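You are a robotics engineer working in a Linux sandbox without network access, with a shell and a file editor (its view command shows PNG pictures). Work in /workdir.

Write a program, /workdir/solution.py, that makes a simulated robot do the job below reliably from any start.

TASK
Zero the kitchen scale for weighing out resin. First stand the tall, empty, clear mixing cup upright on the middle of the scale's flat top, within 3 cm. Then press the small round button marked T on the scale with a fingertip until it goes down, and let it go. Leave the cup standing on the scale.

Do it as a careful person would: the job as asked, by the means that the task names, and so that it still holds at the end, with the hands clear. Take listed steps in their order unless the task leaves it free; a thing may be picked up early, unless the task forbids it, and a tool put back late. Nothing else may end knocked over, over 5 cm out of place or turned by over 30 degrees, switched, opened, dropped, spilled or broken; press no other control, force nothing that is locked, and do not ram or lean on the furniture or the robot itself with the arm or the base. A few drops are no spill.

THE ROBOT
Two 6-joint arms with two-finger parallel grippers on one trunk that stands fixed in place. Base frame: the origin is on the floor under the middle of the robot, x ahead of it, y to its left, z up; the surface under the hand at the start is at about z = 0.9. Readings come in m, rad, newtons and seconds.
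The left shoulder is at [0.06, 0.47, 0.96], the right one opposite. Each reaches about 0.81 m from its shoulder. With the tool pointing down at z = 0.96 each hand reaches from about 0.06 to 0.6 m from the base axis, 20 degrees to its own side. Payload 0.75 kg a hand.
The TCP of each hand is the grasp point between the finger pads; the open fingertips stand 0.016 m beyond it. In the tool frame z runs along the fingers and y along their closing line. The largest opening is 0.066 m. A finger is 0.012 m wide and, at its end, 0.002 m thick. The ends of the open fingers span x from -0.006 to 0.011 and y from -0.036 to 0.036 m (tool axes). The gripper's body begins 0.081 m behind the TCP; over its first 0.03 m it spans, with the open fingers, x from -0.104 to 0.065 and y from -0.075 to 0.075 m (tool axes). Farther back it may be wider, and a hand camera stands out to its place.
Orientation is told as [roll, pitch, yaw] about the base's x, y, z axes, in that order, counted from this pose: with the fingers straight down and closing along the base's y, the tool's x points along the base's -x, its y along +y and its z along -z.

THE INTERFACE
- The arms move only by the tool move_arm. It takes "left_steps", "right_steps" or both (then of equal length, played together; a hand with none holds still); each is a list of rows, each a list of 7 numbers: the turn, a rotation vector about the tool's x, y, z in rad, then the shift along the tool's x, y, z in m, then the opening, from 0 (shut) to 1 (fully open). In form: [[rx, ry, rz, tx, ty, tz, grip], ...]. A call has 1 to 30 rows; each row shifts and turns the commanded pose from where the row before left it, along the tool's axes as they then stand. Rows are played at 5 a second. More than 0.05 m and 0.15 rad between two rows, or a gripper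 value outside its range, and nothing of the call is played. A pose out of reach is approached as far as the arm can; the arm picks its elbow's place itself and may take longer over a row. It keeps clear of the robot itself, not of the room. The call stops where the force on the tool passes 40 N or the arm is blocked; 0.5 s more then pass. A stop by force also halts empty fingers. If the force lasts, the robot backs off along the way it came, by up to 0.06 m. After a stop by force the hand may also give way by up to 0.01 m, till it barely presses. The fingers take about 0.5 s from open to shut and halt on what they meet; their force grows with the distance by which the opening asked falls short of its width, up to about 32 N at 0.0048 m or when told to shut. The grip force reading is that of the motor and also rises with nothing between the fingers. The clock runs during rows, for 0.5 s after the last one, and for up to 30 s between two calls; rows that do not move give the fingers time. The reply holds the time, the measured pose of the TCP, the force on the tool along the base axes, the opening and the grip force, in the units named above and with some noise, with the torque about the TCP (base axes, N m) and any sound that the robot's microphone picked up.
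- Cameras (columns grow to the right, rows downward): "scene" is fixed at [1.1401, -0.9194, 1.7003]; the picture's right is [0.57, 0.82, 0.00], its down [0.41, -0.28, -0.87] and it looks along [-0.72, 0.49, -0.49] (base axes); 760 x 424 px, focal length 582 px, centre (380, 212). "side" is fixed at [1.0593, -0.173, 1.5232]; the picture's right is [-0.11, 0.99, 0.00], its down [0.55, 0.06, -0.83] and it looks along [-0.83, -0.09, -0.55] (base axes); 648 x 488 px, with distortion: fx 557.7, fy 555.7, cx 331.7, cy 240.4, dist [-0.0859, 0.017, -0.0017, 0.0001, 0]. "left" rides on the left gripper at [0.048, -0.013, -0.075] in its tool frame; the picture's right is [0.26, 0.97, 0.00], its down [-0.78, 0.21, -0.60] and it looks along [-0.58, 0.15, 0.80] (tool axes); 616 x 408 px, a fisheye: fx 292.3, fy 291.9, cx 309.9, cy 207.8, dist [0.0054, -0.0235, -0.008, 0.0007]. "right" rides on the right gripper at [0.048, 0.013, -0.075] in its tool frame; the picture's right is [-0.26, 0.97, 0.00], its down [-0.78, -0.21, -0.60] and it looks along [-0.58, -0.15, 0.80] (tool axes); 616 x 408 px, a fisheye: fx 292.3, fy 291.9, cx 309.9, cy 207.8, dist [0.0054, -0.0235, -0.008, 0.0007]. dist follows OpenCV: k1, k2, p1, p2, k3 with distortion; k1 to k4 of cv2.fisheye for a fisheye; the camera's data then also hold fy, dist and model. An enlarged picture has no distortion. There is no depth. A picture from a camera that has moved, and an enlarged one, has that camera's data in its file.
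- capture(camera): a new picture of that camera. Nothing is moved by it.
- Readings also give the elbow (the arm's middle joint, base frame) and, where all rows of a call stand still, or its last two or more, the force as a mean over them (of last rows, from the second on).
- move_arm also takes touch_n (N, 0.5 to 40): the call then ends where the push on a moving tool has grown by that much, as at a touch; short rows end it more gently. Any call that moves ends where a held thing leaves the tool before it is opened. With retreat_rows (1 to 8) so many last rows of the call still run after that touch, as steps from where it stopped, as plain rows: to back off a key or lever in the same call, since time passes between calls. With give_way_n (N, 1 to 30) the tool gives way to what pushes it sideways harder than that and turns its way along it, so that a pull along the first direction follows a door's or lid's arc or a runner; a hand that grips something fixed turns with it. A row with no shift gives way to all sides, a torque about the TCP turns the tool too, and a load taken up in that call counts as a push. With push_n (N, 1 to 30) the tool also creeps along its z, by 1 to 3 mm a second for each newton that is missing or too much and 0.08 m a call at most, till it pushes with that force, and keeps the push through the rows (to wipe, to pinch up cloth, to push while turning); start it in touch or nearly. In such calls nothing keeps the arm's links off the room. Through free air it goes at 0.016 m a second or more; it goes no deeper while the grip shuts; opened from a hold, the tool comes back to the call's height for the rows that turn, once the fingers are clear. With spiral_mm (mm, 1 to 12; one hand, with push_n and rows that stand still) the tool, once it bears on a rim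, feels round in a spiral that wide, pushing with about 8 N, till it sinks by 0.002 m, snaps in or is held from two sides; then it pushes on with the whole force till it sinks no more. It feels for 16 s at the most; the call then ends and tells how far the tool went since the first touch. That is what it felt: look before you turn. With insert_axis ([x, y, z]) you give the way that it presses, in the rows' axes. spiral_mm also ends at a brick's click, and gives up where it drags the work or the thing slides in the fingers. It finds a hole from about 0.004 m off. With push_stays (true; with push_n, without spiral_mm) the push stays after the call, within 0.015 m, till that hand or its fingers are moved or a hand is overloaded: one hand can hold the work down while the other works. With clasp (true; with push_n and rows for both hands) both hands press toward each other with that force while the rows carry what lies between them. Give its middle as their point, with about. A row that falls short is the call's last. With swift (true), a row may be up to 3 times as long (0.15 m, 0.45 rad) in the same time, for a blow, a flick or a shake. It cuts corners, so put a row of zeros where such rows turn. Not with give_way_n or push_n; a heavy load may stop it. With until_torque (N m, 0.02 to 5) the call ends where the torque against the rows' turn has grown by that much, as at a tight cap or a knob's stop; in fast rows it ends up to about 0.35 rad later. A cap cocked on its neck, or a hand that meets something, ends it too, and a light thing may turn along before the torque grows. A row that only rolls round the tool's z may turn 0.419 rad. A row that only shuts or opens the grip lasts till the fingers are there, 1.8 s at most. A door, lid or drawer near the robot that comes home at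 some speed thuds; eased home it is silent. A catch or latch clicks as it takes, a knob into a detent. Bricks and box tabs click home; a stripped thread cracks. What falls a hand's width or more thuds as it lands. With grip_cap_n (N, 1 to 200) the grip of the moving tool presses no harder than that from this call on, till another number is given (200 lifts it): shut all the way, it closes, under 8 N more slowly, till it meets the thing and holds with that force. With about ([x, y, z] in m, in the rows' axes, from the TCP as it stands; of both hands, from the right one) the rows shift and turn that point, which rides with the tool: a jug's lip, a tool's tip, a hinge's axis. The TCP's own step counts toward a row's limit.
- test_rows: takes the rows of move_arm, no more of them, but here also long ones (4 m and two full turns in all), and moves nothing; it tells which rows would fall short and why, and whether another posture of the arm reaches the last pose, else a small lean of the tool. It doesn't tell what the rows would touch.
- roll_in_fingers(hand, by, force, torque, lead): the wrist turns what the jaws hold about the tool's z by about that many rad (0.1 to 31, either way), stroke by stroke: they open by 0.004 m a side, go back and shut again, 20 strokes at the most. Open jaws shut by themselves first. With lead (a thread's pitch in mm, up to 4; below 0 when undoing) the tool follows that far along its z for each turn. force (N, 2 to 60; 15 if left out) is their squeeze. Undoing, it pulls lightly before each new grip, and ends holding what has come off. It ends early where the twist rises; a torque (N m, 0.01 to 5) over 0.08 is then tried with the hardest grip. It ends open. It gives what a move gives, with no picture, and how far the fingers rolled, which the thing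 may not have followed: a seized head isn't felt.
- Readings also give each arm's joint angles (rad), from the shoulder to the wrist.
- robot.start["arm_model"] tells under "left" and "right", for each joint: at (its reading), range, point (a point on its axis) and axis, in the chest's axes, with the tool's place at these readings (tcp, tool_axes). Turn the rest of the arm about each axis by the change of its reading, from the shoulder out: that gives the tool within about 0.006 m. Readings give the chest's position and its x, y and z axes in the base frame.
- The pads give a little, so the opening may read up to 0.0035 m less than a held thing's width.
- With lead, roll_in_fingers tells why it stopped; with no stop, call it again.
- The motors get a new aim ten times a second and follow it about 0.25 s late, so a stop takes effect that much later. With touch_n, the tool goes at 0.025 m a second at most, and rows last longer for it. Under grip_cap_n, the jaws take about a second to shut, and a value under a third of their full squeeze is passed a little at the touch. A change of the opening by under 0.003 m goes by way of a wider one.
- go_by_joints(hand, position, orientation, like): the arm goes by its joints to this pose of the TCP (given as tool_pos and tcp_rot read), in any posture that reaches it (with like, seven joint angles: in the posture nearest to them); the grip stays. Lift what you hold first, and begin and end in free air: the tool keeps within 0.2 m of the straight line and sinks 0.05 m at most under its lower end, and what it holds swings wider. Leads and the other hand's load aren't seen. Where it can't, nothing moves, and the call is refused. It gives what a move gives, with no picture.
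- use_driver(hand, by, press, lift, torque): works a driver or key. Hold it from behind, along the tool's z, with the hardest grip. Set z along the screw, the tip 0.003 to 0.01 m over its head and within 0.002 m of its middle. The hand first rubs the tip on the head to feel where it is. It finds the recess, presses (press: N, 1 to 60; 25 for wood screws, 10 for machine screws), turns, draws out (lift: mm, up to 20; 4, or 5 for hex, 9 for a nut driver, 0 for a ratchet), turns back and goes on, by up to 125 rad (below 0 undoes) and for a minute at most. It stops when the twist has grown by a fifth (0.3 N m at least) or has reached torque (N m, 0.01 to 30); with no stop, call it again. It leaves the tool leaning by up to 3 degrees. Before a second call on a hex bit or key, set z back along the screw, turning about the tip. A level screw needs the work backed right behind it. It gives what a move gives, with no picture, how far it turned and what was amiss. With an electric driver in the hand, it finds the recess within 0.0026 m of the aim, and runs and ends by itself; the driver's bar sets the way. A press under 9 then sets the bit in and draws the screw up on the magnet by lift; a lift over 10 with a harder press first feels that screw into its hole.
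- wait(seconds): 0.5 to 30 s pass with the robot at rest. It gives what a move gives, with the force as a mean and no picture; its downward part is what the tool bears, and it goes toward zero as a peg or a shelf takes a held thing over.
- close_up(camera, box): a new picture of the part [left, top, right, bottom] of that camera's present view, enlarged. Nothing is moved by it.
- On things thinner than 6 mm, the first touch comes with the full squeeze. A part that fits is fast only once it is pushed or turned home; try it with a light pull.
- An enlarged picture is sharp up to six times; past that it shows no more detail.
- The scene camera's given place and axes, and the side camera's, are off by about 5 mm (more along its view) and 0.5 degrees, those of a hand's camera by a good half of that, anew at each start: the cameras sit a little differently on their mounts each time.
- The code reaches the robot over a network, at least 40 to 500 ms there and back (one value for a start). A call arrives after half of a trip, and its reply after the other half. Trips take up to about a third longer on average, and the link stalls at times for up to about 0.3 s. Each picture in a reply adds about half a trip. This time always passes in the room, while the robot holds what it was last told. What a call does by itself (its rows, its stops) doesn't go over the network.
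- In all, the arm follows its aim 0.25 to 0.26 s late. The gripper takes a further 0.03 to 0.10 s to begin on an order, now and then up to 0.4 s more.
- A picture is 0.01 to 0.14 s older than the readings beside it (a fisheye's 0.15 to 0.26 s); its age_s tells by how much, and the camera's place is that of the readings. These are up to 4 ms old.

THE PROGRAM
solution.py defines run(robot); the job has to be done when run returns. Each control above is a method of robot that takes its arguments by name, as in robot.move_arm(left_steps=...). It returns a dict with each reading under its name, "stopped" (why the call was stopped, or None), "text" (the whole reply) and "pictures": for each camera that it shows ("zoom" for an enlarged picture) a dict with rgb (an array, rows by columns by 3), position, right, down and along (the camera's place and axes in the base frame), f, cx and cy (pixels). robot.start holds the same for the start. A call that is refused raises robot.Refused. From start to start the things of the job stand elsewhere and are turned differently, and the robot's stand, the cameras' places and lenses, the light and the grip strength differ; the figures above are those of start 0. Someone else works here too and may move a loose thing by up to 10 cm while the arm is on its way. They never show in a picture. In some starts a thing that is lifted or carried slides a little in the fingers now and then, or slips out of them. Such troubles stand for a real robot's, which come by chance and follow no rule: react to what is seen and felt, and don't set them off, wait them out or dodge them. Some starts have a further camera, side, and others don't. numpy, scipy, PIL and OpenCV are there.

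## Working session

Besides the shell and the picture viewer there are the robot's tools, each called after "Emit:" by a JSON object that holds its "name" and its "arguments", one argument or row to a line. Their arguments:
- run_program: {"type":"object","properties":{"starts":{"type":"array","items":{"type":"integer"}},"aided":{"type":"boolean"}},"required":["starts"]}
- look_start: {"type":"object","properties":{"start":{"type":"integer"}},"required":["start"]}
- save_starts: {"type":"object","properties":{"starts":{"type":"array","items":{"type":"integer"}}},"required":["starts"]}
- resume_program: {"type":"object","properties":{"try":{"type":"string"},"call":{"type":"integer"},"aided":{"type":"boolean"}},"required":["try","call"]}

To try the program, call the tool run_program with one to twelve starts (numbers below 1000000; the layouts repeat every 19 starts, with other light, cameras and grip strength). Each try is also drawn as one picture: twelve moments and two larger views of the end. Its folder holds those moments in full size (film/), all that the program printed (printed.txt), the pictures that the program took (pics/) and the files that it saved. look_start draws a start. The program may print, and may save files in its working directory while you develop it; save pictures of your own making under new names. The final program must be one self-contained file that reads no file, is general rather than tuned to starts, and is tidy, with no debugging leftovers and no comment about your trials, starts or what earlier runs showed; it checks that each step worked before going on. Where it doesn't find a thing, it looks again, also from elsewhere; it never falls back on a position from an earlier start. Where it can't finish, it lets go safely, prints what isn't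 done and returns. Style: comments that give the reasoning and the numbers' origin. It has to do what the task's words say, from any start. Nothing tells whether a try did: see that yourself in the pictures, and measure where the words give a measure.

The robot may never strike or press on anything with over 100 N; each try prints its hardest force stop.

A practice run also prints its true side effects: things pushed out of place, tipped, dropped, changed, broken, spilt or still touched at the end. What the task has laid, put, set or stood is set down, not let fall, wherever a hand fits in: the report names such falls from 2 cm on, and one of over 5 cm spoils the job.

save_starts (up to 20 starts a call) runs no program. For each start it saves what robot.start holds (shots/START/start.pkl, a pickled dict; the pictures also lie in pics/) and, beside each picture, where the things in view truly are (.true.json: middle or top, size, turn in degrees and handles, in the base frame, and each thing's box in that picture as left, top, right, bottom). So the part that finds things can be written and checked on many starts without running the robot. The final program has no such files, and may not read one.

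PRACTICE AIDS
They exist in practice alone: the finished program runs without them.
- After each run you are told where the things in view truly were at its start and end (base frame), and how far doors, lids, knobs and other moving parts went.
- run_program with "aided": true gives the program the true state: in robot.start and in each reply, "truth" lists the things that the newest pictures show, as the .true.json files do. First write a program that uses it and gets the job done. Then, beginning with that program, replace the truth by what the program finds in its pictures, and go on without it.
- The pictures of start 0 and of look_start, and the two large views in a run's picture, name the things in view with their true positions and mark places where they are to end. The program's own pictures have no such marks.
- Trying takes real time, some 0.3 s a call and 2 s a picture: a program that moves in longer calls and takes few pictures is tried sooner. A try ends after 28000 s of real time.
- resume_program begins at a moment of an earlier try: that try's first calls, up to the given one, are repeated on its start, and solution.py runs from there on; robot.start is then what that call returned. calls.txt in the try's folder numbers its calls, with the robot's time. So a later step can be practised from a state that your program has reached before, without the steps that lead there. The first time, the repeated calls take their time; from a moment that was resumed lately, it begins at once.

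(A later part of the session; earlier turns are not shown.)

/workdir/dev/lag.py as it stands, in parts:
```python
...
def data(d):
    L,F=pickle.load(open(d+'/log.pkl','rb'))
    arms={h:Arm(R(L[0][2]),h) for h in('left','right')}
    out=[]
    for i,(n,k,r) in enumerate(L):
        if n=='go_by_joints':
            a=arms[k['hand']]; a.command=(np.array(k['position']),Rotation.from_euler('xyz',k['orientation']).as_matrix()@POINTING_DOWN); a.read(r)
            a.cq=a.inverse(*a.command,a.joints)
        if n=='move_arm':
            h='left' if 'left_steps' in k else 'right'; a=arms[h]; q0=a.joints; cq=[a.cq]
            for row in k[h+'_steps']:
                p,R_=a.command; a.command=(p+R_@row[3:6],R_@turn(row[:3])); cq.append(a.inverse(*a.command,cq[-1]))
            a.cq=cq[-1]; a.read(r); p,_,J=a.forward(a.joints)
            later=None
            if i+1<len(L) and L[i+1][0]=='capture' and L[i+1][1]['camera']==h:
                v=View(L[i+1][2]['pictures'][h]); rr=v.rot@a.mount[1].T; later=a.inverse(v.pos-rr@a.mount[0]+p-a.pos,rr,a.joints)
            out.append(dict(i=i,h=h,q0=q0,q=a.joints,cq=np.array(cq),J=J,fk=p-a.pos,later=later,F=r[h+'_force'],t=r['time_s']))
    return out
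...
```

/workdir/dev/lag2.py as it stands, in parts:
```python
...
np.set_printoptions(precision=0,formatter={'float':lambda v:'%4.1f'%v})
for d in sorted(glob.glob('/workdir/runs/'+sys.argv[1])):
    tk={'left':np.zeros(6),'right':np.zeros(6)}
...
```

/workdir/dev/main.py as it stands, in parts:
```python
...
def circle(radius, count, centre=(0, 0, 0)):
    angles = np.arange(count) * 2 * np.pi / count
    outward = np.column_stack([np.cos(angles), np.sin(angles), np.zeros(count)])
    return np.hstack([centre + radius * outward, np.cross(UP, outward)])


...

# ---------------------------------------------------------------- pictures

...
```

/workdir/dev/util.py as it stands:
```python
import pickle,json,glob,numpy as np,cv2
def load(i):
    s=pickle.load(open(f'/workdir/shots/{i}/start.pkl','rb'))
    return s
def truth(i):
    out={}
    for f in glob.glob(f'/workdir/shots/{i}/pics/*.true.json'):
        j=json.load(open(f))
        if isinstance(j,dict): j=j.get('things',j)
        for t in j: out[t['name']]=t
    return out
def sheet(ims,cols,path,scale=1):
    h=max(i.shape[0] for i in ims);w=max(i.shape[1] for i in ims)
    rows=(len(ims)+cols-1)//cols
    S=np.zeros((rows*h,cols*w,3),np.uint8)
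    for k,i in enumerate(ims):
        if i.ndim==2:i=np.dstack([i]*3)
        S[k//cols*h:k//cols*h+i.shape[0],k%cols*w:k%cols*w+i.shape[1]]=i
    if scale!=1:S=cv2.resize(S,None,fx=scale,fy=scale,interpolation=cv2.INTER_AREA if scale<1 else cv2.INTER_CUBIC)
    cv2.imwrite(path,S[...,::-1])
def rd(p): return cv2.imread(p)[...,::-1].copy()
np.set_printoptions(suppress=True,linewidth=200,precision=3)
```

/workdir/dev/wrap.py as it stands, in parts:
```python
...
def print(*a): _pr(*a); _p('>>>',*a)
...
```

Emit:
{"name": "run_program", "arguments": {
  "starts": [0,1,3,8],
  "aided": true
}}

```text
start 0: the program ran to its end; ended at 95 s after 48 calls; force stops 0; side effects: none; picture: runs/010_start0/film.png
truly, at the start (base frame, m): mixing cup middle [0.529, -0.157, 0.947], turned 123.0 degrees; kitchen scale pan top [0.38, 0.061, 0.918], turned -86.0 degrees; kitchen scale tare button middle [0.28, -0.001, 0.919], slid to -0.0 (shut 0.0, open 0.002); kitchen scale middle [0.362, 0.06, 0.909], turned -86.0 degrees; dial middle [0.542, 0.19, 0.948], turned to 0.0 degrees (shut 0.0, open 355.0); kitchen timer middle [0.542, 0.19, 0.917], turned -75.0 degrees
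truly, at the end (base frame, m): mixing cup middle [0.365, 0.064, 0.965], turned 140.0 degrees; kitchen scale pan top [0.38, 0.061, 0.918], turned -86.0 degrees; kitchen scale tare button middle [0.28, -0.001, 0.919], slid to -0.0 (shut 0.0, open 0.002); dial middle [0.542, 0.19, 0.948], turned to 0.0 degrees (shut 0.0, open 355.0); tape drawer middle [0.463, -0.461, 0.746], slid to 0.0 (shut 0.0, open 0.33); kitchen timer middle [0.542, 0.19, 0.917], turned -75.0 degrees
truly, parts that move: kitchen scale tare button slides from 0 (shut) to 2 (open) mm: -0 at the start, -0 to 1.1 on the way, -0 at the end; dial turns from 0 (shut) to 355 (open) degrees: 0 at the start, 0 to 0 on the way, 0 at the end; tape drawer slides from 0 (shut) to 330 (open) mm: 0 at the start, 0 to 0 on the way, 0 at the end; cups drawer slides from 0 (shut) to 330 (open) mm: 0 at the start, 0 to 0 on the way, 0 at the end
Done: the cup stands 7 mm from the scale's middle, and the display reads 0 g.

start 1: the program ran to its end; ended at 112 s after 67 calls; force stops 0; side effects: none; picture: runs/010_start1/film.png
truly, at the start (base frame, m): mixing cup middle [0.536, -0.106, 0.947], turned 57.0 degrees; kitchen scale pan top [0.518, 0.111, 0.918], turned -86.0 degrees; kitchen scale tare button middle [0.418, 0.049, 0.919], slid to -0.0 (shut 0.0, open 0.002); kitchen scale middle [0.5, 0.11, 0.909], turned -86.0 degrees; tools drawer middle [0.464, -0.806, 0.746], slid to 0.0 (shut 0.0, open 0.33); putty plug middle [0.73, -0.844, 1.007], turned -90.0 degrees; vase middle [0.73, -0.844, 0.96], turned -90.0 degrees
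truly, at the end (base frame, m): mixing cup middle [0.491, 0.115, 0.965], turned 45.0 degrees; kitchen scale pan top [0.518, 0.111, 0.918], turned -86.0 degrees; kitchen scale tare button middle [0.418, 0.049, 0.919], slid to -0.0 (shut 0.0, open 0.002); tape drawer middle [0.464, -0.411, 0.746], slid to 0.0 (shut 0.0, open 0.33)
truly, parts that move: kitchen scale tare button slides from 0 (shut) to 2 (open) mm: -0 at the start, -0 to 2 on the way, -0 at the end; tools drawer slides from 0 (shut) to 330 (open) mm: 0 at the start, 0 to 0 on the way, 0 at the end; tape drawer slides from 0 (shut) to 330 (open) mm: 0 at the start, 0 to 0 on the way, 0 at the end; dial turns from 0 (shut) to 355 (open) degrees: 0 at the start, 0 to 0 on the way, 0 at the end; cups drawer slides from 0 (shut) to 330 (open) mm: 0 at the start, 0 to 0 on the way, 0 at the end
Done: the cup stands 17 mm from the scale's middle, and the display reads 0 g.

start 3: the program ran to its end; ended at 83 s after 45 calls; force stops 0; side effects: none; picture: runs/010_start3/film.png
truly, at the start (base frame, m): mixing cup middle [0.559, -0.153, 0.947], turned 64.0 degrees; kitchen scale pan top [0.406, 0.061, 0.918], turned -86.0 degrees; kitchen scale tare button middle [0.306, -0.001, 0.919], slid to -0.0 (shut 0.0, open 0.002); kitchen scale middle [0.388, 0.06, 0.909], turned -86.0 degrees; dial middle [0.568, 0.19, 0.948], turned to 0.0 degrees (shut 0.0, open 355.0); kitchen timer middle [0.568, 0.19, 0.917], turned -75.0 degrees; tools drawer middle [0.464, -0.856, 0.746], slid to 0.0 (shut 0.0, open 0.33); cups drawer middle [0.464, -0.066, 0.746], slid to 0.0 (shut 0.0, open 0.33)
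truly, at the end (base frame, m): mixing cup middle [0.389, 0.062, 0.965], turned 86.0 degrees; kitchen scale pan top [0.406, 0.061, 0.918], turned -86.0 degrees; kitchen scale tare button middle [0.306, -0.001, 0.919], slid to -0.0 (shut 0.0, open 0.002); tape drawer middle [0.464, -0.461, 0.746], slid to 0.0 (shut 0.0, open 0.33); dial middle [0.568, 0.19, 0.948], turned to 0.0 degrees (shut 0.0, open 355.0)
truly, parts that move: kitchen scale tare button slides from 0 (shut) to 2 (open) mm: -0 at the start, -0 to 2 on the way, -0 at the end; dial turns from 0 (shut) to 355 (open) degrees: 0 at the start, 0 to 0 on the way, 0 at the end; tools drawer slides from 0 (shut) to 330 (open) mm: 0 at the start, 0 to 0 on the way, 0 at the end; cups drawer slides from 0 (shut) to 330 (open) mm: 0 at the start, 0 to 0 on the way, 0 at the end; tape drawer slides from 0 (shut) to 330 (open) mm: 0 at the start, 0 to 0 on the way, 0 at the end
Done: the cup stands 8 mm from the scale's middle, and the display reads 0 g.

start 8: the program ran to its end; ended at 62 s after 44 calls; force stops 0; side effects: none; picture: runs/010_start8/film.png
truly, at the start (base frame, m): mixing cup middle [0.464, -0.04, 0.947], turned -90.0 degrees; kitchen scale pan top [0.402, 0.161, 0.918], turned -86.0 degrees; kitchen scale tare button middle [0.302, 0.099, 0.919], slid to -0.0 (shut 0.0, open 0.002); kitchen scale middle [0.384, 0.16, 0.909], turned -86.0 degrees; dial middle [0.564, 0.29, 0.948], turned to 0.0 degrees (shut 0.0, open 355.0); kitchen timer middle [0.564, 0.29, 0.917], turned -75.0 degrees; putty plug middle [0.73, -0.794, 1.007], turned -90.0 degrees; vase middle [0.73, -0.794, 0.96], turned -90.0 degrees; cups drawer middle [0.464, 0.034, 0.746], slid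 to 0.0 (shut 0.0, open 0.33)
truly, at the end (base frame, m): mixing cup middle [0.397, 0.156, 0.965], turned -78.0 degrees; kitchen scale pan top [0.402, 0.161, 0.918], turned -86.0 degrees; kitchen scale tare button middle [0.302, 0.099, 0.919], slid to -0.0 (shut 0.0, open 0.002); dial middle [0.564, 0.29, 0.948], turned to 0.0 degrees (shut 0.0, open 355.0); kitchen scale middle [0.384, 0.16, 0.909], turned -86.0 degrees; kitchen timer middle [0.564, 0.29, 0.917], turned -75.0 degrees; tape drawer middle [0.464, -0.361, 0.746], slid to 0.0 (shut 0.0, open 0.33)
truly, parts that move: kitchen scale tare button slides from 0 (shut) to 2 (open) mm: -0 at the start, -0 to 1 on the way, -0 at the end; dial turns from 0 (shut) to 355 (open) degrees: 0 at the start, 0 to 0 on the way, 0 at the end; cups drawer slides from 0 (shut) to 330 (open) mm: 0 at the start, 0 to 0 on the way, 0 at the end; tape drawer slides from 0 (shut) to 330 (open) mm: 0 at the start, 0 to 0 on the way, 0 at the end
Done: the cup stands 9 mm from the scale's middle, and the display reads 0 g.
```

```bash
cd /workdir/dev && python3 show.py '010_start1' | cut -c1-150 && python3 show.py '010_start8' | cut -c1-150 && python3 show.py '010_start1' all
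```

```text
5 8.3 r [ 278.5 -469.8 1129.9] Fz 3.6 w 0.066 0.1 cup [0.536, -0.106, 0.947] 0 | park err [-1.5 0.1 -0.1] lean 0 skew [0. 0. 0.]
6 11.2 l [ 411. 156.5 1156.4] Fz -4.6 w 0.066 0.1 cup [0.536, -0.106, 0.947] 0 | look_at err [-0.8 0. 0.1] lean 10 skew [0. 0. 0.]
  fit 7 PANEL 0.98 g 0.65 [492.8 100.4 927.3] [ 0.6 -0.1] 3.9
  fit 7 WHOLE_SCALE 0.94 g 0.98 [493.6 97.7 920.4] [-1.8 1.5] 3.1
  fit 7 RIM 0.12 g 0.23 [ 415.8 99.5 1011.9] [-2.3 -1.1] 0.1
  fit 10 RIM 1.0 g 0.81 [ 515.4 -130.1 1008.3] [-0.3 0.1] -0.0
13 18.7 l [ 278.5 469.3 1129.6] Fz 5.7 w 0.066 0.0 cup [0.536, -0.106, 0.947] 0 | park err [-1.5 -0.8 -0.4] lean 0 skew [-2.3 0.1 0.4]
14 22.5 r [ 476. -155.6 1130.9] Fz -16.1 w 0.066 0.1 cup [0.536, -0.106, 0.947] 0 | look_at err [-1.2 -0.6 -0.6] lean 20 skew [0. 0. 0.]
  fit 15 RIM 1.0 g 0.88 [ 533.6 -111.2 995.1] [-0.3 -1.8] 0.0
16 25.6 r [ 541.7 -145.4 1040.6] Fz -12.1 w 0.033 0.0 cup [0.536, -0.106, 0.947] 0 | pick_up err [1.1 0.3 0.2] lean 18 skew [-1.2 1.3 0.5]
  fit 17 RIM 0.81 g 0.61 [ 532.8 -110.9 995.2] [-0.5 0.9] -0.0
18 28.4 r [ 555.7 -137.5 993.8] Fz -4.8 w 0.033 0.0 cup [0.536, -0.106, 0.947] 0 | pick_up err [-1.1 -1. -0.3] lean 17 skew [-1.2 0.3 0.4]
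  fit 19 RIM 0.61 g 0.81 [ 534.5 -110.1 994.3] [0.4 0.1] 0.1
20 30.4 r [ 556.2 -135.7 994.6] Fz 2.8 w 0.0026 32.8 cup [0.536, -0.109, 0.948] 0
  fit 21 RIM 0.6 g 0.61 [ 534.3 -112.4 993.8] [0.4 0.4] 0.1
22 32.8 r [ 555.6 -137.5 1028.8] Fz -11.8 w 0.0019 33.0 cup [0.538, -0.113, 0.978] 6 | bring err [-1. -1. -0.2] lean 18 skew [-1.2 0.3 0.4]
  fit 23 RIM 0.64 g 0.0 [ 533.5 -113.1 1024. ] [-3. -3.3] 0.2
24 35.3 r [ 486.4 -76.7 1028.3] Fz 5.3 w 0.0019 33.5 cup [0.462, -0.053, 0.981] 2 | bring err [ 0.1 -0.5 -1.4] lean 17 skew [-1.2 0.3 0.4]
  fit 25 RIM 0.62 g 0.0 [ 460.6 -56.5 1026.3] [-0.1 0.3] 9.1
26 37.9 r [ 485.2 -75.9 1006.9] Fz 6.7 w 0.0019 33.0 cup [0.461, -0.052, 0.959] 1 | bring err [-1.2 0.3 0.9] lean 17 skew [-1.2 0.3 0.4]
  fit 27 RIM 0.58 g 0.0 [ 459.2 -55.5 1004.7] [-0.1 0.6] 9.4
28 40.6 r [484.9 -74.9 995.1] Fz 8.3 w 0.0019 33.6 cup [0.461, -0.051, 0.948] 1 | carry err [-0.6 1.9 4.1] lean 17 skew [-1.2 0.3 0.4]
  fit 29 RIM 0.61 g 0.29 [458.7 -55.4 994.2] [0.4 0.3] 7.6
30 44.5 r [484.6 -75.1 995.4] Fz -3.6 w 0.0328 0.0 cup [0.461, -0.05, 0.947] 0
31 47.3 r [ 483.8 -74.1 1080.3] Fz -13.1 w 0.0328 0.1 cup [0.461, -0.05, 0.947] 0 | rise err [-0.8 1. 0.3] lean 20 skew [-1.2 0.3 0.4]
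32 51.5 r [ 278.3 -469.9 1131.4] Fz 8.0 w 0.0658 0.0 cup [0.461, -0.05, 0.947] 0 | park err [-1.7 0. 1.4] lean 0 skew [-1.2 0.3 0.4]
33 55.1 l [ 410. 152.2 1156.4] Fz -10.2 w 0.066 0.0 cup [0.461, -0.05, 0.947] 0 | look_at err [-0.2 -0.3 0.1] lean 10 skew [-2.3 0.1 0.4]
  fit 34 PANEL 0.98 g 0.65 [498.9 107.4 927.4] [ 2.3 -1.1] 3.8
  fit 34 WHOLE_SCALE 0.94 g 0.93 [499.6 105.1 921.6] [-0.5 -0.1] 3.0
  fit 34 RIM 0.19 g 0.24 [ 417.8 126.6 1052.9] [ 1.6 -9.5] 0.3
35 59.1 l [ 407.8 10.1 1114.5] Fz 1.0 w 0.066 0.2 cup [0.461, -0.05, 0.947] 0 | look_at err [-1.5 -1.5 -4.4] lean 30 skew [-2.6 0.5 0.4]
  fit 36 RIM 1.0 g 0.88 [ 457.1 -47.1 1001.6] [-1.7 -1.1] 0.0
37 62.2 l [ 466.8 -2.2 1046.9] Fz -6.7 w 0.033 0.1 cup [0.461, -0.05, 0.947] 0 | pick_up err [ 0.3 -0.4 1.5] lean 30 skew [-2.7 2.5 0.5]
  fit 38 RIM 0.85 g 0.65 [458.8 -44.5 999.3] [0.2 0.1] 0.0
39 65.0 l [487.5 -23.9 998.9] Fz -4.7 w 0.033 0.0 cup [0.461, -0.05, 0.947] 0 | pick_up err [0.1 0.6 1.2] lean 30 skew [-2.7 2.3 0.5]
  fit 40 RIM 0.68 g 0.85 [460. -46. 998.6] [0.7 0.4] 0.1
41 66.9 l [488.7 -24.4 999.8] Fz 0.2 w 0.0026 33.3 cup [0.463, -0.045, 0.948] 1
  fit 42 RIM 0.69 g 0.68 [461.2 -42.2 998.7] [ 0.1 -0.1] -0.5
43 69.3 l [ 488.3 -23.9 1032.5] Fz -9.8 w 0.0026 32.5 cup [0.463, -0.045, 0.98] 1 | bring err [-0.3 -0.1 -0.9] lean 30 skew [-2.7 2.3 0.5]
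  fit 44 RIM 0.69 g 0.0 [ 460.9 -41.8 1031.4] [ 0.4 -0.5] -1.2
45 72.5 l [ 521.3 130.9 1032.8] Fz 5.4 w 0.0026 32.9 cup [0.5, 0.104, 0.981] 1 | bring err [-0.8 0.3 -0.4] lean 30 skew [-2.7 2.3 0.5]
  fit 46 RIM 0.64 g 0.0 [ 498.1 107.4 1031.8] [ 0.5 -0.2] 11.0
  fit 46 PLATE 0.85 g 0.19 [499.8 112.4 919.8] [0.7 0.7] 5.6
47 74.6 l [ 523.3 135.6 1028. ] Fz 3.6 w 0.0026 33.1 cup [0.502, 0.109, 0.976] 0 | bring err [ 0.6 -0.7 0.9] lean 30 skew [-2.7 2.3 0.5]
  fit 48 RIM 0.62 g 0.0 [ 500.3 112.3 1027.5] [0.3 0.3] 8.2
49 77.4 l [ 525.3 136.3 1016.7] Fz 15.4 w 0.0026 32.8 cup [0.504, 0.108, 0.966] 1 | carry err [2. 0.2 4.6] lean 31 skew [-2.7 2.3 0.5]
  fit 50 RIM 0.61 g 0.23 [ 502.2 112.8 1016.5] [-0.7 0.6] 6.5
51 81.1 l [ 525.7 136.5 1017.1] Fz -1.9 w 0.0326 0.1 cup [0.491, 0.115, 0.965] 0
52 83.4 l [ 524.8 136.5 1076.9] Fz -8.6 w 0.0326 0.1 cup [0.491, 0.115, 0.965] 0 | rise err [-0.9 0. -3.1] lean 31 skew [-2.7 2.3 0.5]
53 85.6 l [ 410.5 154.9 1156.4] Fz -14.6 w 0.0656 0.1 cup [0.491, 0.115, 0.965] 0 | look_at err [0.9 0.7 0.1] lean 10 skew [-2.7 2.3 0.5]
  fit 54 PANEL 0.95 g 0.64 [494. 113.2 920.7] [2.5 0.4] 3.8
  fit 54 WHOLE_SCALE 0.91 g 0.93 [493.9 112.1 918.5] [0.5 1.3] 3.0
  fit 54 RIM 1.0 g 0.84 [ 480.9 118.3 1019.9] [1.5 1. ] 0.0
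55 89.2 l [ 414.4 46. 1067.3] Fz -13.2 w 0.0 25.0 cup [0.491, 0.115, 0.965] 0 | press_button err [0.4 0.1 0.2] lean 19 skew [-3.1 0.9 0.6]
56 91.1 l [412.8 46.2 994.2] Fz 4.3 w 0.0 24.9 cup [0.491, 0.115, 0.965] 0 | press_button err [-1.2 0.3 -2.9] lean 18 skew [-3.1 0.9 0.6]
  fit 57 PANEL 0.85 g 0.63 [498. 110.2 918.3] [ 2.8 -0.8] 4.0
  fit 57 WHOLE_SCALE 0.93 g 0.85 [497.6 109.6 917.2] [ 0.4 -0.2] 3.6
58 94.2 l [412.9 44.8 962. ] Fz 6.3 w 0.0 24.8 cup [0.491, 0.115, 0.965] 0 | press_button err [0.1 0.1 1.5] lean 18 skew [-2.6 0.7 0.4]
  fit 59 PANEL 0.82 g 0.5 [496.9 110.2 916. ] [1.5 0.5] 4.2
  fit 59 WHOLE_SCALE 0.91 g 0.8 [496.8 109.8 916.1] [0.6 0.3] 3.9
60 97.3 l [413.1 44.4 939.8] Fz 6.6 w 0.0 25.4 cup [0.491, 0.115, 0.965] 0 | press_button err [ 0.3 -0.1 -0.2] lean 19 skew [-2.5 0.1 0.3]
61 98.7 l [412.8 44.4 937.4] Fz 6.6 w 0.0 25.1 cup [0.491, 0.115, 0.965] 0 | press_button err [-0.3 0. 0.6] lean 19 skew [-2.5 0.1 0.3]
62 100.2 l [412.9 44.2 934.5] Fz 3.9 w 0.0 25.1 click cup [0.491, 0.115, 0.965] 0 | press_button err [ 0.1 -0.2 0.1] lean 19 skew [-2.5 0.1 0.3]
63 104.0 l [ 411.6 43.4 1080.3] Fz -13.4 w 0.0 25.0 cup [0.491, 0.115, 0.965] 0 | rise err [-1.3 -0.8 0.3] lean 20 skew [-2.5 0.1 0.3]
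64 106.2 l [ 409.3 156.4 1155.4] Fz -6.6 w 0.066 0.1 cup [0.491, 0.115, 0.965] 0 | look_at err [-0.1 -0.2 -0.9] lean 10 skew [-2.5 0.1 0.3]
  fit 65 PANEL 0.96 g 0.61 [499.5 107.3 926.7] [ 2. -0.5] 3.9
  fit 65 WHOLE_SCALE 0.94 g 0.96 [500.1 105.2 922.7] [-1.1 -0.4] 3.1
  fit 65 RIM 1.0 g 0.85 [ 484.3 114.4 1023.8] [-0.2 -0.4] -0.0
  fit 66 PANEL 1.0 g 0.0 [499.2 109.7 920. ] [ 1. -0.5] 3.1
>>> Done: the cup stands 17 mm from the scale's middle, and the display reads 0 g.
67 111.7 l [ 279.1 470.2 1129.8] Fz 6.9 w 0.066 0.1 cup [0.491, 0.115, 0.965] 0 | park err [-0.9 0.1 -0.2] lean 0 skew [-3.1 1.1 0.3]

5 7.0 r [ 278.4 -471.1 1130.9] Fz 8.2 w 0.0659 0.1 cup [0.464, -0.04, 0.947] 0 | park err [-1.8 -1.1 0.9] lean 0 skew [0. 0. 0.]
6 9.8 l [ 322.3 204.7 1163.4] Fz -4.3 w 0.0659 0.1 cup [0.464, -0.04, 0.947] 0 | look_at err [-0.2 -1. -0. ] lean 5 skew [0. 0. 0.]
  fit 7 PANEL 0.98 g 0.64 [373.2 164.9 923.1] [2.8 0.5] 3.7
  fit 7 WHOLE_SCALE 0.93 g 0.95 [373.3 162.9 915.6] [0.1 2.6] 2.9
  fit 7 RIM 0.17 g 0.23 [291.3 146.6 985.4] [1.8 2.1] 0.0
  fit 10 RIM 1.0 g 0.58 [ 488.5 -42.3 1020.8] [ 0.6 -0.1] -0.0
11 14.2 l [ 419.6 34.4 1120.7] Fz -9.8 w 0.0659 0.0 cup [0.464, -0.04, 0.947] 0 | look_at err [-0.5 0.1 1.8] lean 30 skew [-1.7 -1.9 0.2]
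  fit 12 RIM 1.0 g 0.86 [463. -32.4 996.6] [-1.1 -1.4] 0.0
13 16.8 l [ 468.4 15.1 1038.5] Fz 6.0 w 0.033 0.0 cup [0.464, -0.04, 0.947] 0 | pick_up err [-0.5 0.5 -1.9] lean 32 skew [-1.4 -0.2 -0.1]
  fit 14 RIM 0.85 g 0.6 [463.9 -31. 992.9] [0.1 0.7] 0.0
15 19.1 l [491.4 -10.8 995.3] Fz -3.9 w 0.033 0.1 cup [0.464, -0.04, 0.947] 0 | pick_up err [-0.9 -0.5 4.1] lean 33 skew [-1.8 -0.7 0.2]
  fit 16 RIM 0.72 g 0.85 [465. -32.1 992.4] [0.3 0.2] 0.7
17 20.6 l [494. -12. 992.4] Fz -4.1 w 0.033 0.1 cup [0.464, -0.04, 0.947] 0 | pick_up err [ 1.1 -0.6 1.8] lean 33 skew [-1.8 -0.7 0.2]
18 22.0 l [494. -12.5 992.8] Fz 0.0 w 0.0042 24.3 cup [0.466, -0.04, 0.948] 1
  fit 19 RIM 0.62 g 0.72 [467.6 -31.7 993.1] [-0.8 0.2] -0.2
20 23.9 l [ 494.3 -10.8 1025.5] Fz -9.3 w 0.0042 23.9 cup [0.469, -0.037, 0.979] 2 | bring err [ 0.2 1.7 -0.4] lean 33 skew [-1.8 -0.7 0.2]
  fit 21 RIM 0.67 g 0.0 [ 467.8 -29.9 1024.1] [ 0.7 -2.3] -0.4
22 27.2 l [ 408.2 185.2 1026.4] Fz 2.0 w 0.0038 23.9 cup [0.386, 0.156, 0.98] 2 | bring err [-0.6 0.4 0.5] lean 32 skew [-1.8 -0.7 0.2]
  fit 23 RIM 0.68 g 0.0 [ 384.3 162.4 1025.1] [-0.3 -2.7] 5.4
  fit 23 PLATE 0.75 g 0.3 [394.8 164.8 911.3] [1. 3.3] 5.4
24 29.1 l [ 418.9 187.9 1021.6] Fz -4.7 w 0.0038 24.1 cup [0.395, 0.159, 0.975] 0 | bring err [ 0.5 -0.3 1.4] lean 30 skew [-1.8 -0.7 0.2]
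  fit 25 RIM 0.68 g 0.0 [ 395.3 164.5 1021.1] [0.1 0.2] 6.3
26 31.4 l [ 420.8 187.8 1011.3] Fz 17.1 w 0.0038 24.2 cup [0.397, 0.158, 0.966] 1 | carry err [ 1.8 -0.1 6. ] lean 31 skew [-1.8 -0.7 0.2]
  fit 27 RIM 0.68 g 0.27 [ 397.6 164.5 1011.7] [-1.2 0.2] 7.2
28 34.5 l [ 420.9 187.6 1011.6] Fz -1.8 w 0.0328 0.1 cup [0.397, 0.156, 0.965] 0
29 36.6 l [ 419.5 188.4 1075.6] Fz -8.3 w 0.0328 0.0 cup [0.397, 0.156, 0.965] 0 | rise err [-1.4 0.8 -4.4] lean 31 skew [-1.8 -0.7 0.2]
30 38.8 l [ 314.8 200.4 1163.9] Fz -13.1 w 0.0657 0.0 cup [0.397, 0.156, 0.965] 0 | look_at err [0.1 0.8 0.5] lean 5 skew [-1.8 -0.7 0.2]
  fit 31 PANEL 0.98 g 0.89 [381.1 167.3 922.2] [ 3.3 -0.2] 3.4
  fit 31 WHOLE_SCALE 0.88 g 0.95 [381.3 166.1 916.9] [0.1 0.3] 3.0
  fit 31 RIM 1.0 g 0.86 [ 390. 163.2 1017.9] [1.1 0.4] 0.0
32 42.1 l [ 297.5 101.8 1065.8] Fz -6.1 w 0.0 19.0 cup [0.397, 0.156, 0.965] 0 | press_button err [-0.4 0.9 -1. ] lean 16 skew [-1.9 -1. 0.2]
33 43.9 l [296.7 100.5 996.5] Fz 6.9 w 0.0 18.7 cup [0.397, 0.156, 0.965] 0 | press_button err [-1.2 -0.4 -0.3] lean 16 skew [-1.9 -1. 0.2]
  fit 34 PANEL 0.89 g 0.53 [386. 166.9 919.6] [ 1. -3.2] 3.4
  fit 34 WHOLE_SCALE 0.91 g 0.84 [385.3 166.9 916.7] [1.3 0. ] 3.4
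35 46.5 l [300.7 98.8 959.4] Fz 6.9 w 0.0 19.1 cup [0.397, 0.156, 0.965] 0 | press_button err [-0.6 -0.8 0.4] lean 15 skew [-1.2 -2.1 -0.1]
  fit 36 PANEL 0.84 g 0.46 [385.8 165.8 915.1] [0.9 0. ] 3.7
  fit 36 WHOLE_SCALE 0.91 g 0.84 [385.8 166.1 915.3] [ 0.1 -0.1] 3.9
37 49.3 l [302.3 99.8 938.1] Fz 5.7 w 0.0 19.1 cup [0.397, 0.156, 0.965] 0 | press_button err [ 0.1 0. -0.6] lean 16 skew [-1.1 -2.1 -0.1]
38 50.4 l [302.7 99.5 935.9] Fz 5.8 w 0.0 19.5 cup [0.397, 0.156, 0.965] 0 | press_button err [ 0.4 -0.3 0.8] lean 16 skew [-1.1 -2.1 -0.1]
39 51.6 l [302.7 99.5 934.5] Fz 7.8 w 0.0 18.9 click cup [0.397, 0.156, 0.965] 0 | press_button err [0. 0. 1.6] lean 16 skew [-1.1 -2.1 -0.1]
40 55.2 l [ 302.7 99.3 1079.6] Fz -9.5 w 0.0 19.5 cup [0.397, 0.156, 0.965] 0 | rise err [ 0. -0.2 -0.4] lean 16 skew [-1.1 -2.1 -0.1]
41 57.1 l [ 311.5 202.8 1164.5] Fz -3.4 w 0.0655 0.0 cup [0.397, 0.156, 0.965] 0 | look_at err [-1. -0.1 1.1] lean 5 skew [-1.1 -2.1 -0.1]
  fit 42 PANEL 0.95 g 0.78 [382.8 161.4 925.7] [ 2.6 -0.9] 3.7
  fit 42 WHOLE_SCALE 0.87 g 0.93 [383.1 159.7 919.2] [-1.2 -0.2] 3.2
  fit 42 RIM 1.0 g 0.87 [ 391.2 159.6 1019.6] [-0.4 -0.1] 0.0
  fit 43 PANEL 0.98 g 0.0 [382.6 164.7 917.8] [ 0.9 -0.2] 3.2
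>>> Done: the cup stands 9 mm from the scale's middle, and the display reads 0 g.
44 62.0 l [ 279.3 470.4 1129.2] Fz 7.0 w 0.0655 0.0 cup [0.397, 0.156, 0.965] 0 | park err [-0.9 0.4 -0.8] lean 0 skew [-1.7 -1.1 -0.1]
```

View /workdir/dev/a.png

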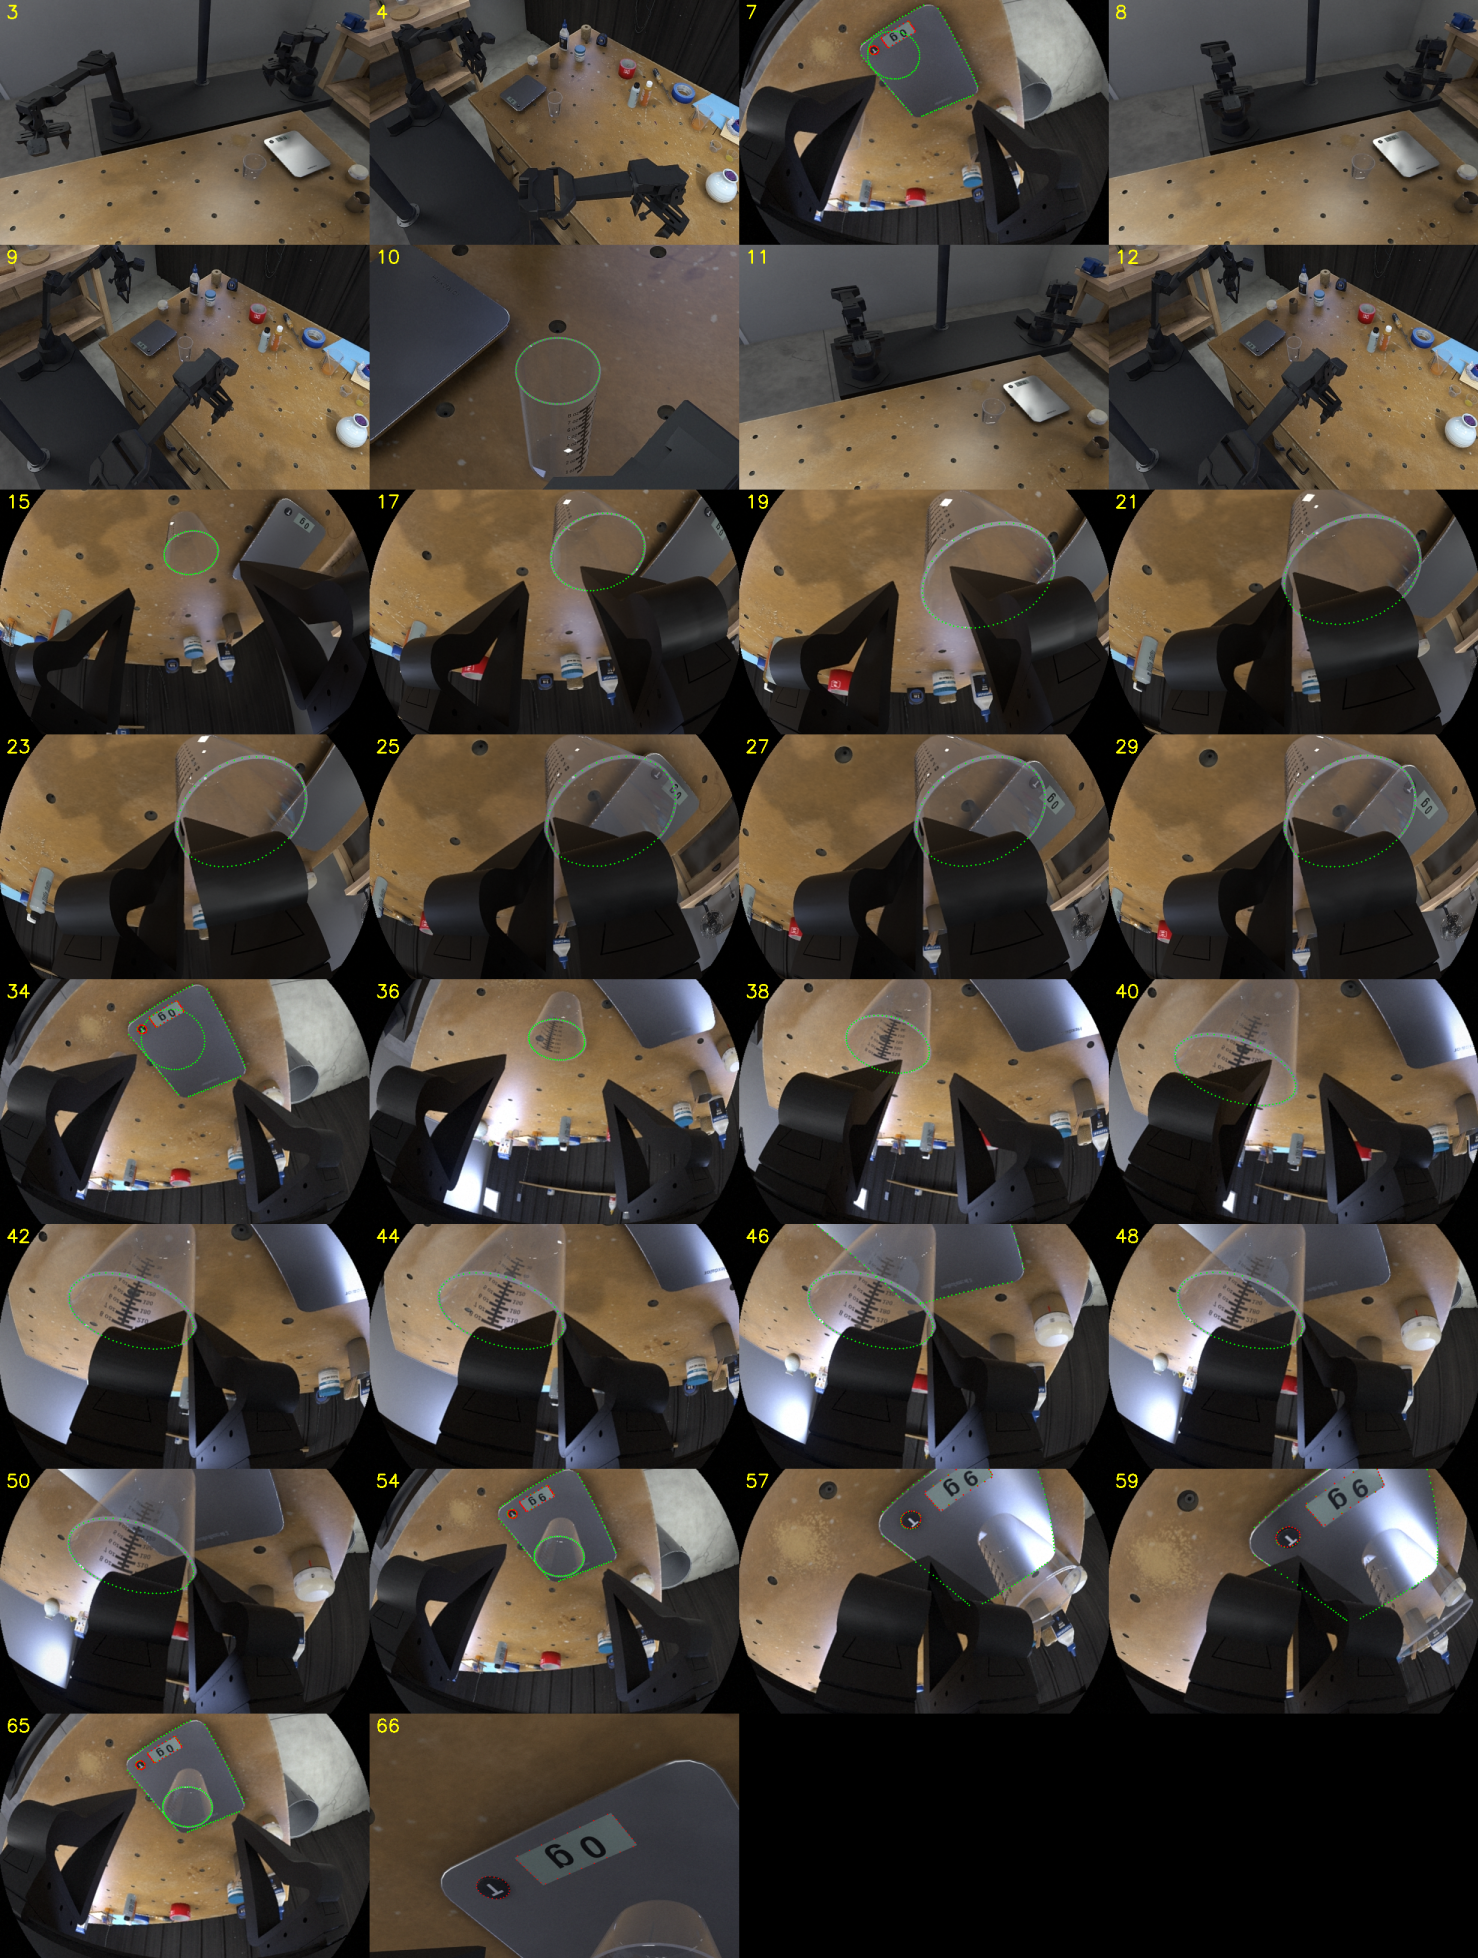

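```bash
cd /workdir/dev && cat > hov.py <<'E'
from util import *; import sys
ims=[]
for d in sorted(glob.glob('/workdir/runs/'+sys.argv[1])):
    L,F=pickle.load(open(d+'/log.pkl','rb'))
    for i in sorted(set(f[0] for f in F if f[1]=='PLATE')):
        im=list(L[i][2]['pictures'].values())[0]['rgb'].copy()
        f=max((f for f in F if f[0]==i and f[1]=='PLATE'),key=lambda f:f[2])
        for q in f[3]: cv2.circle(im,(int(q[0]),int(q[1])),1,(0,255,0),-1)
        cv2.putText(im,d.split('/')[-1]+' %d %.2f'%(i,f[2]),(10,230),0,.7,(255,255,0),2); ims.append(im[:240])
sheet(ims,2 if len(ims)<5 else 3,'a.png',1 if len(ims)<5 else .8)
E
python3 hov.py '010*'; grep PLATE ../runs/010*/dbg.txt
```

```text
../runs/010_start0/dbg.txt:fit 26 PLATE 0.94 g 0.33 [361.6 61.5 914.8] [-0.2 0.3] 4.2
../runs/010_start0/dbg.txt:fit 26 PLATE 0.42 g 0.19 [364.4 50. 918.3] [-1.8 2.2] -2.5
../runs/010_start0/dbg.txt:fit 26 PLATE 0.45 g 0.15 [364.6 105.5 907.2] [-2.1 0.5] 2.8
../runs/010_start1/dbg.txt:fit 46 PLATE 0.81 g 0.32 [499.9 112.3 919.8] [0.9 0.7] 5.8
../runs/010_start1/dbg.txt:fit 46 PLATE 0.52 g 0.19 [530.5 115.5 918.6] [0.3 0.8] 5.7
../runs/010_start1/dbg.txt:fit 46 PLATE 0.85 g 0.19 [499.8 112.4 919.8] [0.7 0.7] 5.6
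../runs/010_start3/dbg.txt:fit 23 PLATE 0.92 g 0.33 [386.1 65.2 916.2] [ 0.1 -0.4] 4.5
../runs/010_start3/dbg.txt:fit 23 PLATE 0.54 g 0.25 [388.5 33.7 918.9] [-1.3 1. ] 2.9
../runs/010_start8/dbg.txt:fit 23 PLATE 0.75 g 0.3 [394.8 164.8 911.3] [1. 3.3] 5.4
../runs/010_start8/dbg.txt:fit 23 PLATE 0.54 g 0.17 [380.7 182.1 916.5] [-1.1 -0.8] 2.9
```

View /workdir/dev/a.png

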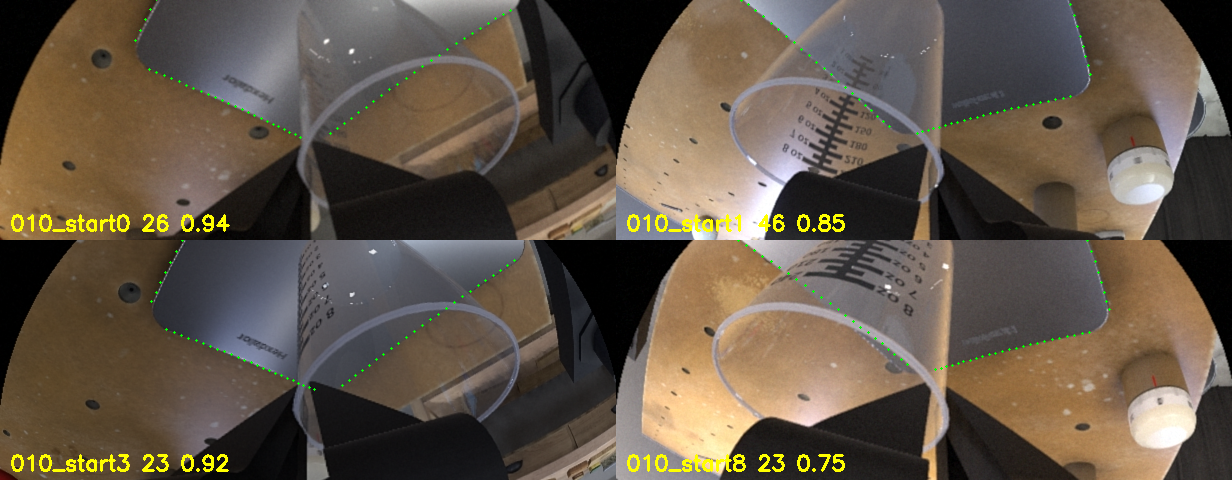

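```bash
cd /workdir/dev && sed -n 47,53p ../runs/010_start1/calls.txt | cut -c1-200; cat > /workdir/solution.py <<'E'
import numpy as np
def run(robot):
    def mv(rows,**k):
        r=robot.move_arm(left_steps=rows,**k); c={t['name']:t for t in r.get('truth',[])}.get('mixing cup')
        print(r['left_tool_pos'],r['left_force'],r['left_width'],r['left_grip_force'],c and (c['centre'],c['tilt']))
    robot.capture(camera='left')
    mv([[0]*6+[0]])
    for g in (0.07,0.13,0.2,0.3,0.4,0.5): mv([[0]*6+[g]])
E
```

```text
47 74.6 s move_arm
48 74.8 s capture
49 77.4 s move_arm
50 77.6 s capture
51 81.1 s move_arm
52 83.4 s move_arm
53 85.6 s move_arm
```

Emit:
{"name": "resume_program", "arguments": {
  "try": "010_start1",
  "call": 49,
  "aided": true
}}

```text
start 1: the program ran to its end; ended at 88 s after 8 calls; force stops 0; side effects: none; picture: runs/011_start1/film.png
truly, at the start (base frame, m): mixing cup middle [0.536, -0.106, 0.947], turned 57.0 degrees; kitchen scale pan top [0.518, 0.111, 0.918], turned -86.0 degrees; kitchen scale tare button middle [0.418, 0.049, 0.919], slid to -0.0 (shut 0.0, open 0.002); kitchen scale middle [0.5, 0.11, 0.909], turned -86.0 degrees; tools drawer middle [0.464, -0.806, 0.746], slid to 0.0 (shut 0.0, open 0.33); putty plug middle [0.73, -0.844, 1.007], turned -90.0 degrees; vase middle [0.73, -0.844, 0.96], turned -90.0 degrees
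truly, at the end (base frame, m): mixing cup middle [0.503, 0.108, 0.965], turned 76.0 degrees; kitchen scale pan top [0.518, 0.111, 0.918], turned -86.0 degrees; kitchen scale tare button middle [0.418, 0.049, 0.919], slid to -0.0 (shut 0.0, open 0.002); kitchen scale middle [0.5, 0.11, 0.909], turned -86.0 degrees; dial middle [0.68, 0.24, 0.948], turned to 0.0 degrees (shut 0.0, open 355.0); kitchen timer middle [0.68, 0.24, 0.917], turned -75.0 degrees; stick tin middle [0.78, 0.15, 0.934], turned -90.0 degrees; stirring stick middle [0.788, 0.138, 0.954], turned -94.0 degrees; cups drawer middle [0.464, -0.016, 0.746], slid to 0.0 (shut 0.0, open 0.33); pot lid middle [0.95, 0.09, 0.959], turned -90.0 degrees; tape drawer middle [0.464, -0.411, 0.746], slid to 0.0 (shut 0.0, open 0.33); bead pot middle [0.95, 0.09, 0.931], turned -90.0 degrees; glue bottle middle [0.95, 0.23, 0.987], turned -80.0 degrees
truly, parts that move: kitchen scale tare button slides from 0 (shut) to 2 (open) mm: -0 at the start, -0 to -0 on the way, -0 at the end; tools drawer slides from 0 (shut) to 330 (open) mm: 0 at the start, 0 to 0 on the way, 0 at the end; tape drawer slides from 0 (shut) to 330 (open) mm: 0 at the start, 0 to 0 on the way, 0 at the end; dial turns from 0 (shut) to 355 (open) degrees: 0 at the start, 0 to 0 on the way, 0 at the end; cups drawer slides from 0 (shut) to 330 (open) mm: 0 at the start, 0 to 0 on the way, 0 at the end
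[0.5254, 0.136, 1.0167] [7.2, -3.9, 14.0] 0.0026 33.3 ([0.504, 0.108, 0.966], 1)
[0.5255, 0.1361, 1.017] [-6.0, 3.5, 0.7] 0.0051 2.0 ([0.504, 0.108, 0.966], 1)
[0.5255, 0.1361, 1.0171] [-3.1, 2.0, -1.6] 0.0082 0.0 ([0.503, 0.108, 0.965], 0)
[0.5254, 0.1357, 1.0173] [1.6, -0.9, -0.2] 0.0131 0.0 ([0.503, 0.108, 0.965], 0)
[0.5258, 0.1363, 1.0172] [-3.7, 2.3, -2.6] 0.0201 0.1 ([0.503, 0.108, 0.965], 0)
[0.5257, 0.136, 1.0174] [1.3, 0.0, 0.3] 0.0262 0.1 ([0.503, 0.108, 0.965], 0)
[0.526, 0.1366, 1.0173] [-2.9, 2.8, -1.3] 0.0332 0.1 ([0.503, 0.108, 0.965], 0)
```

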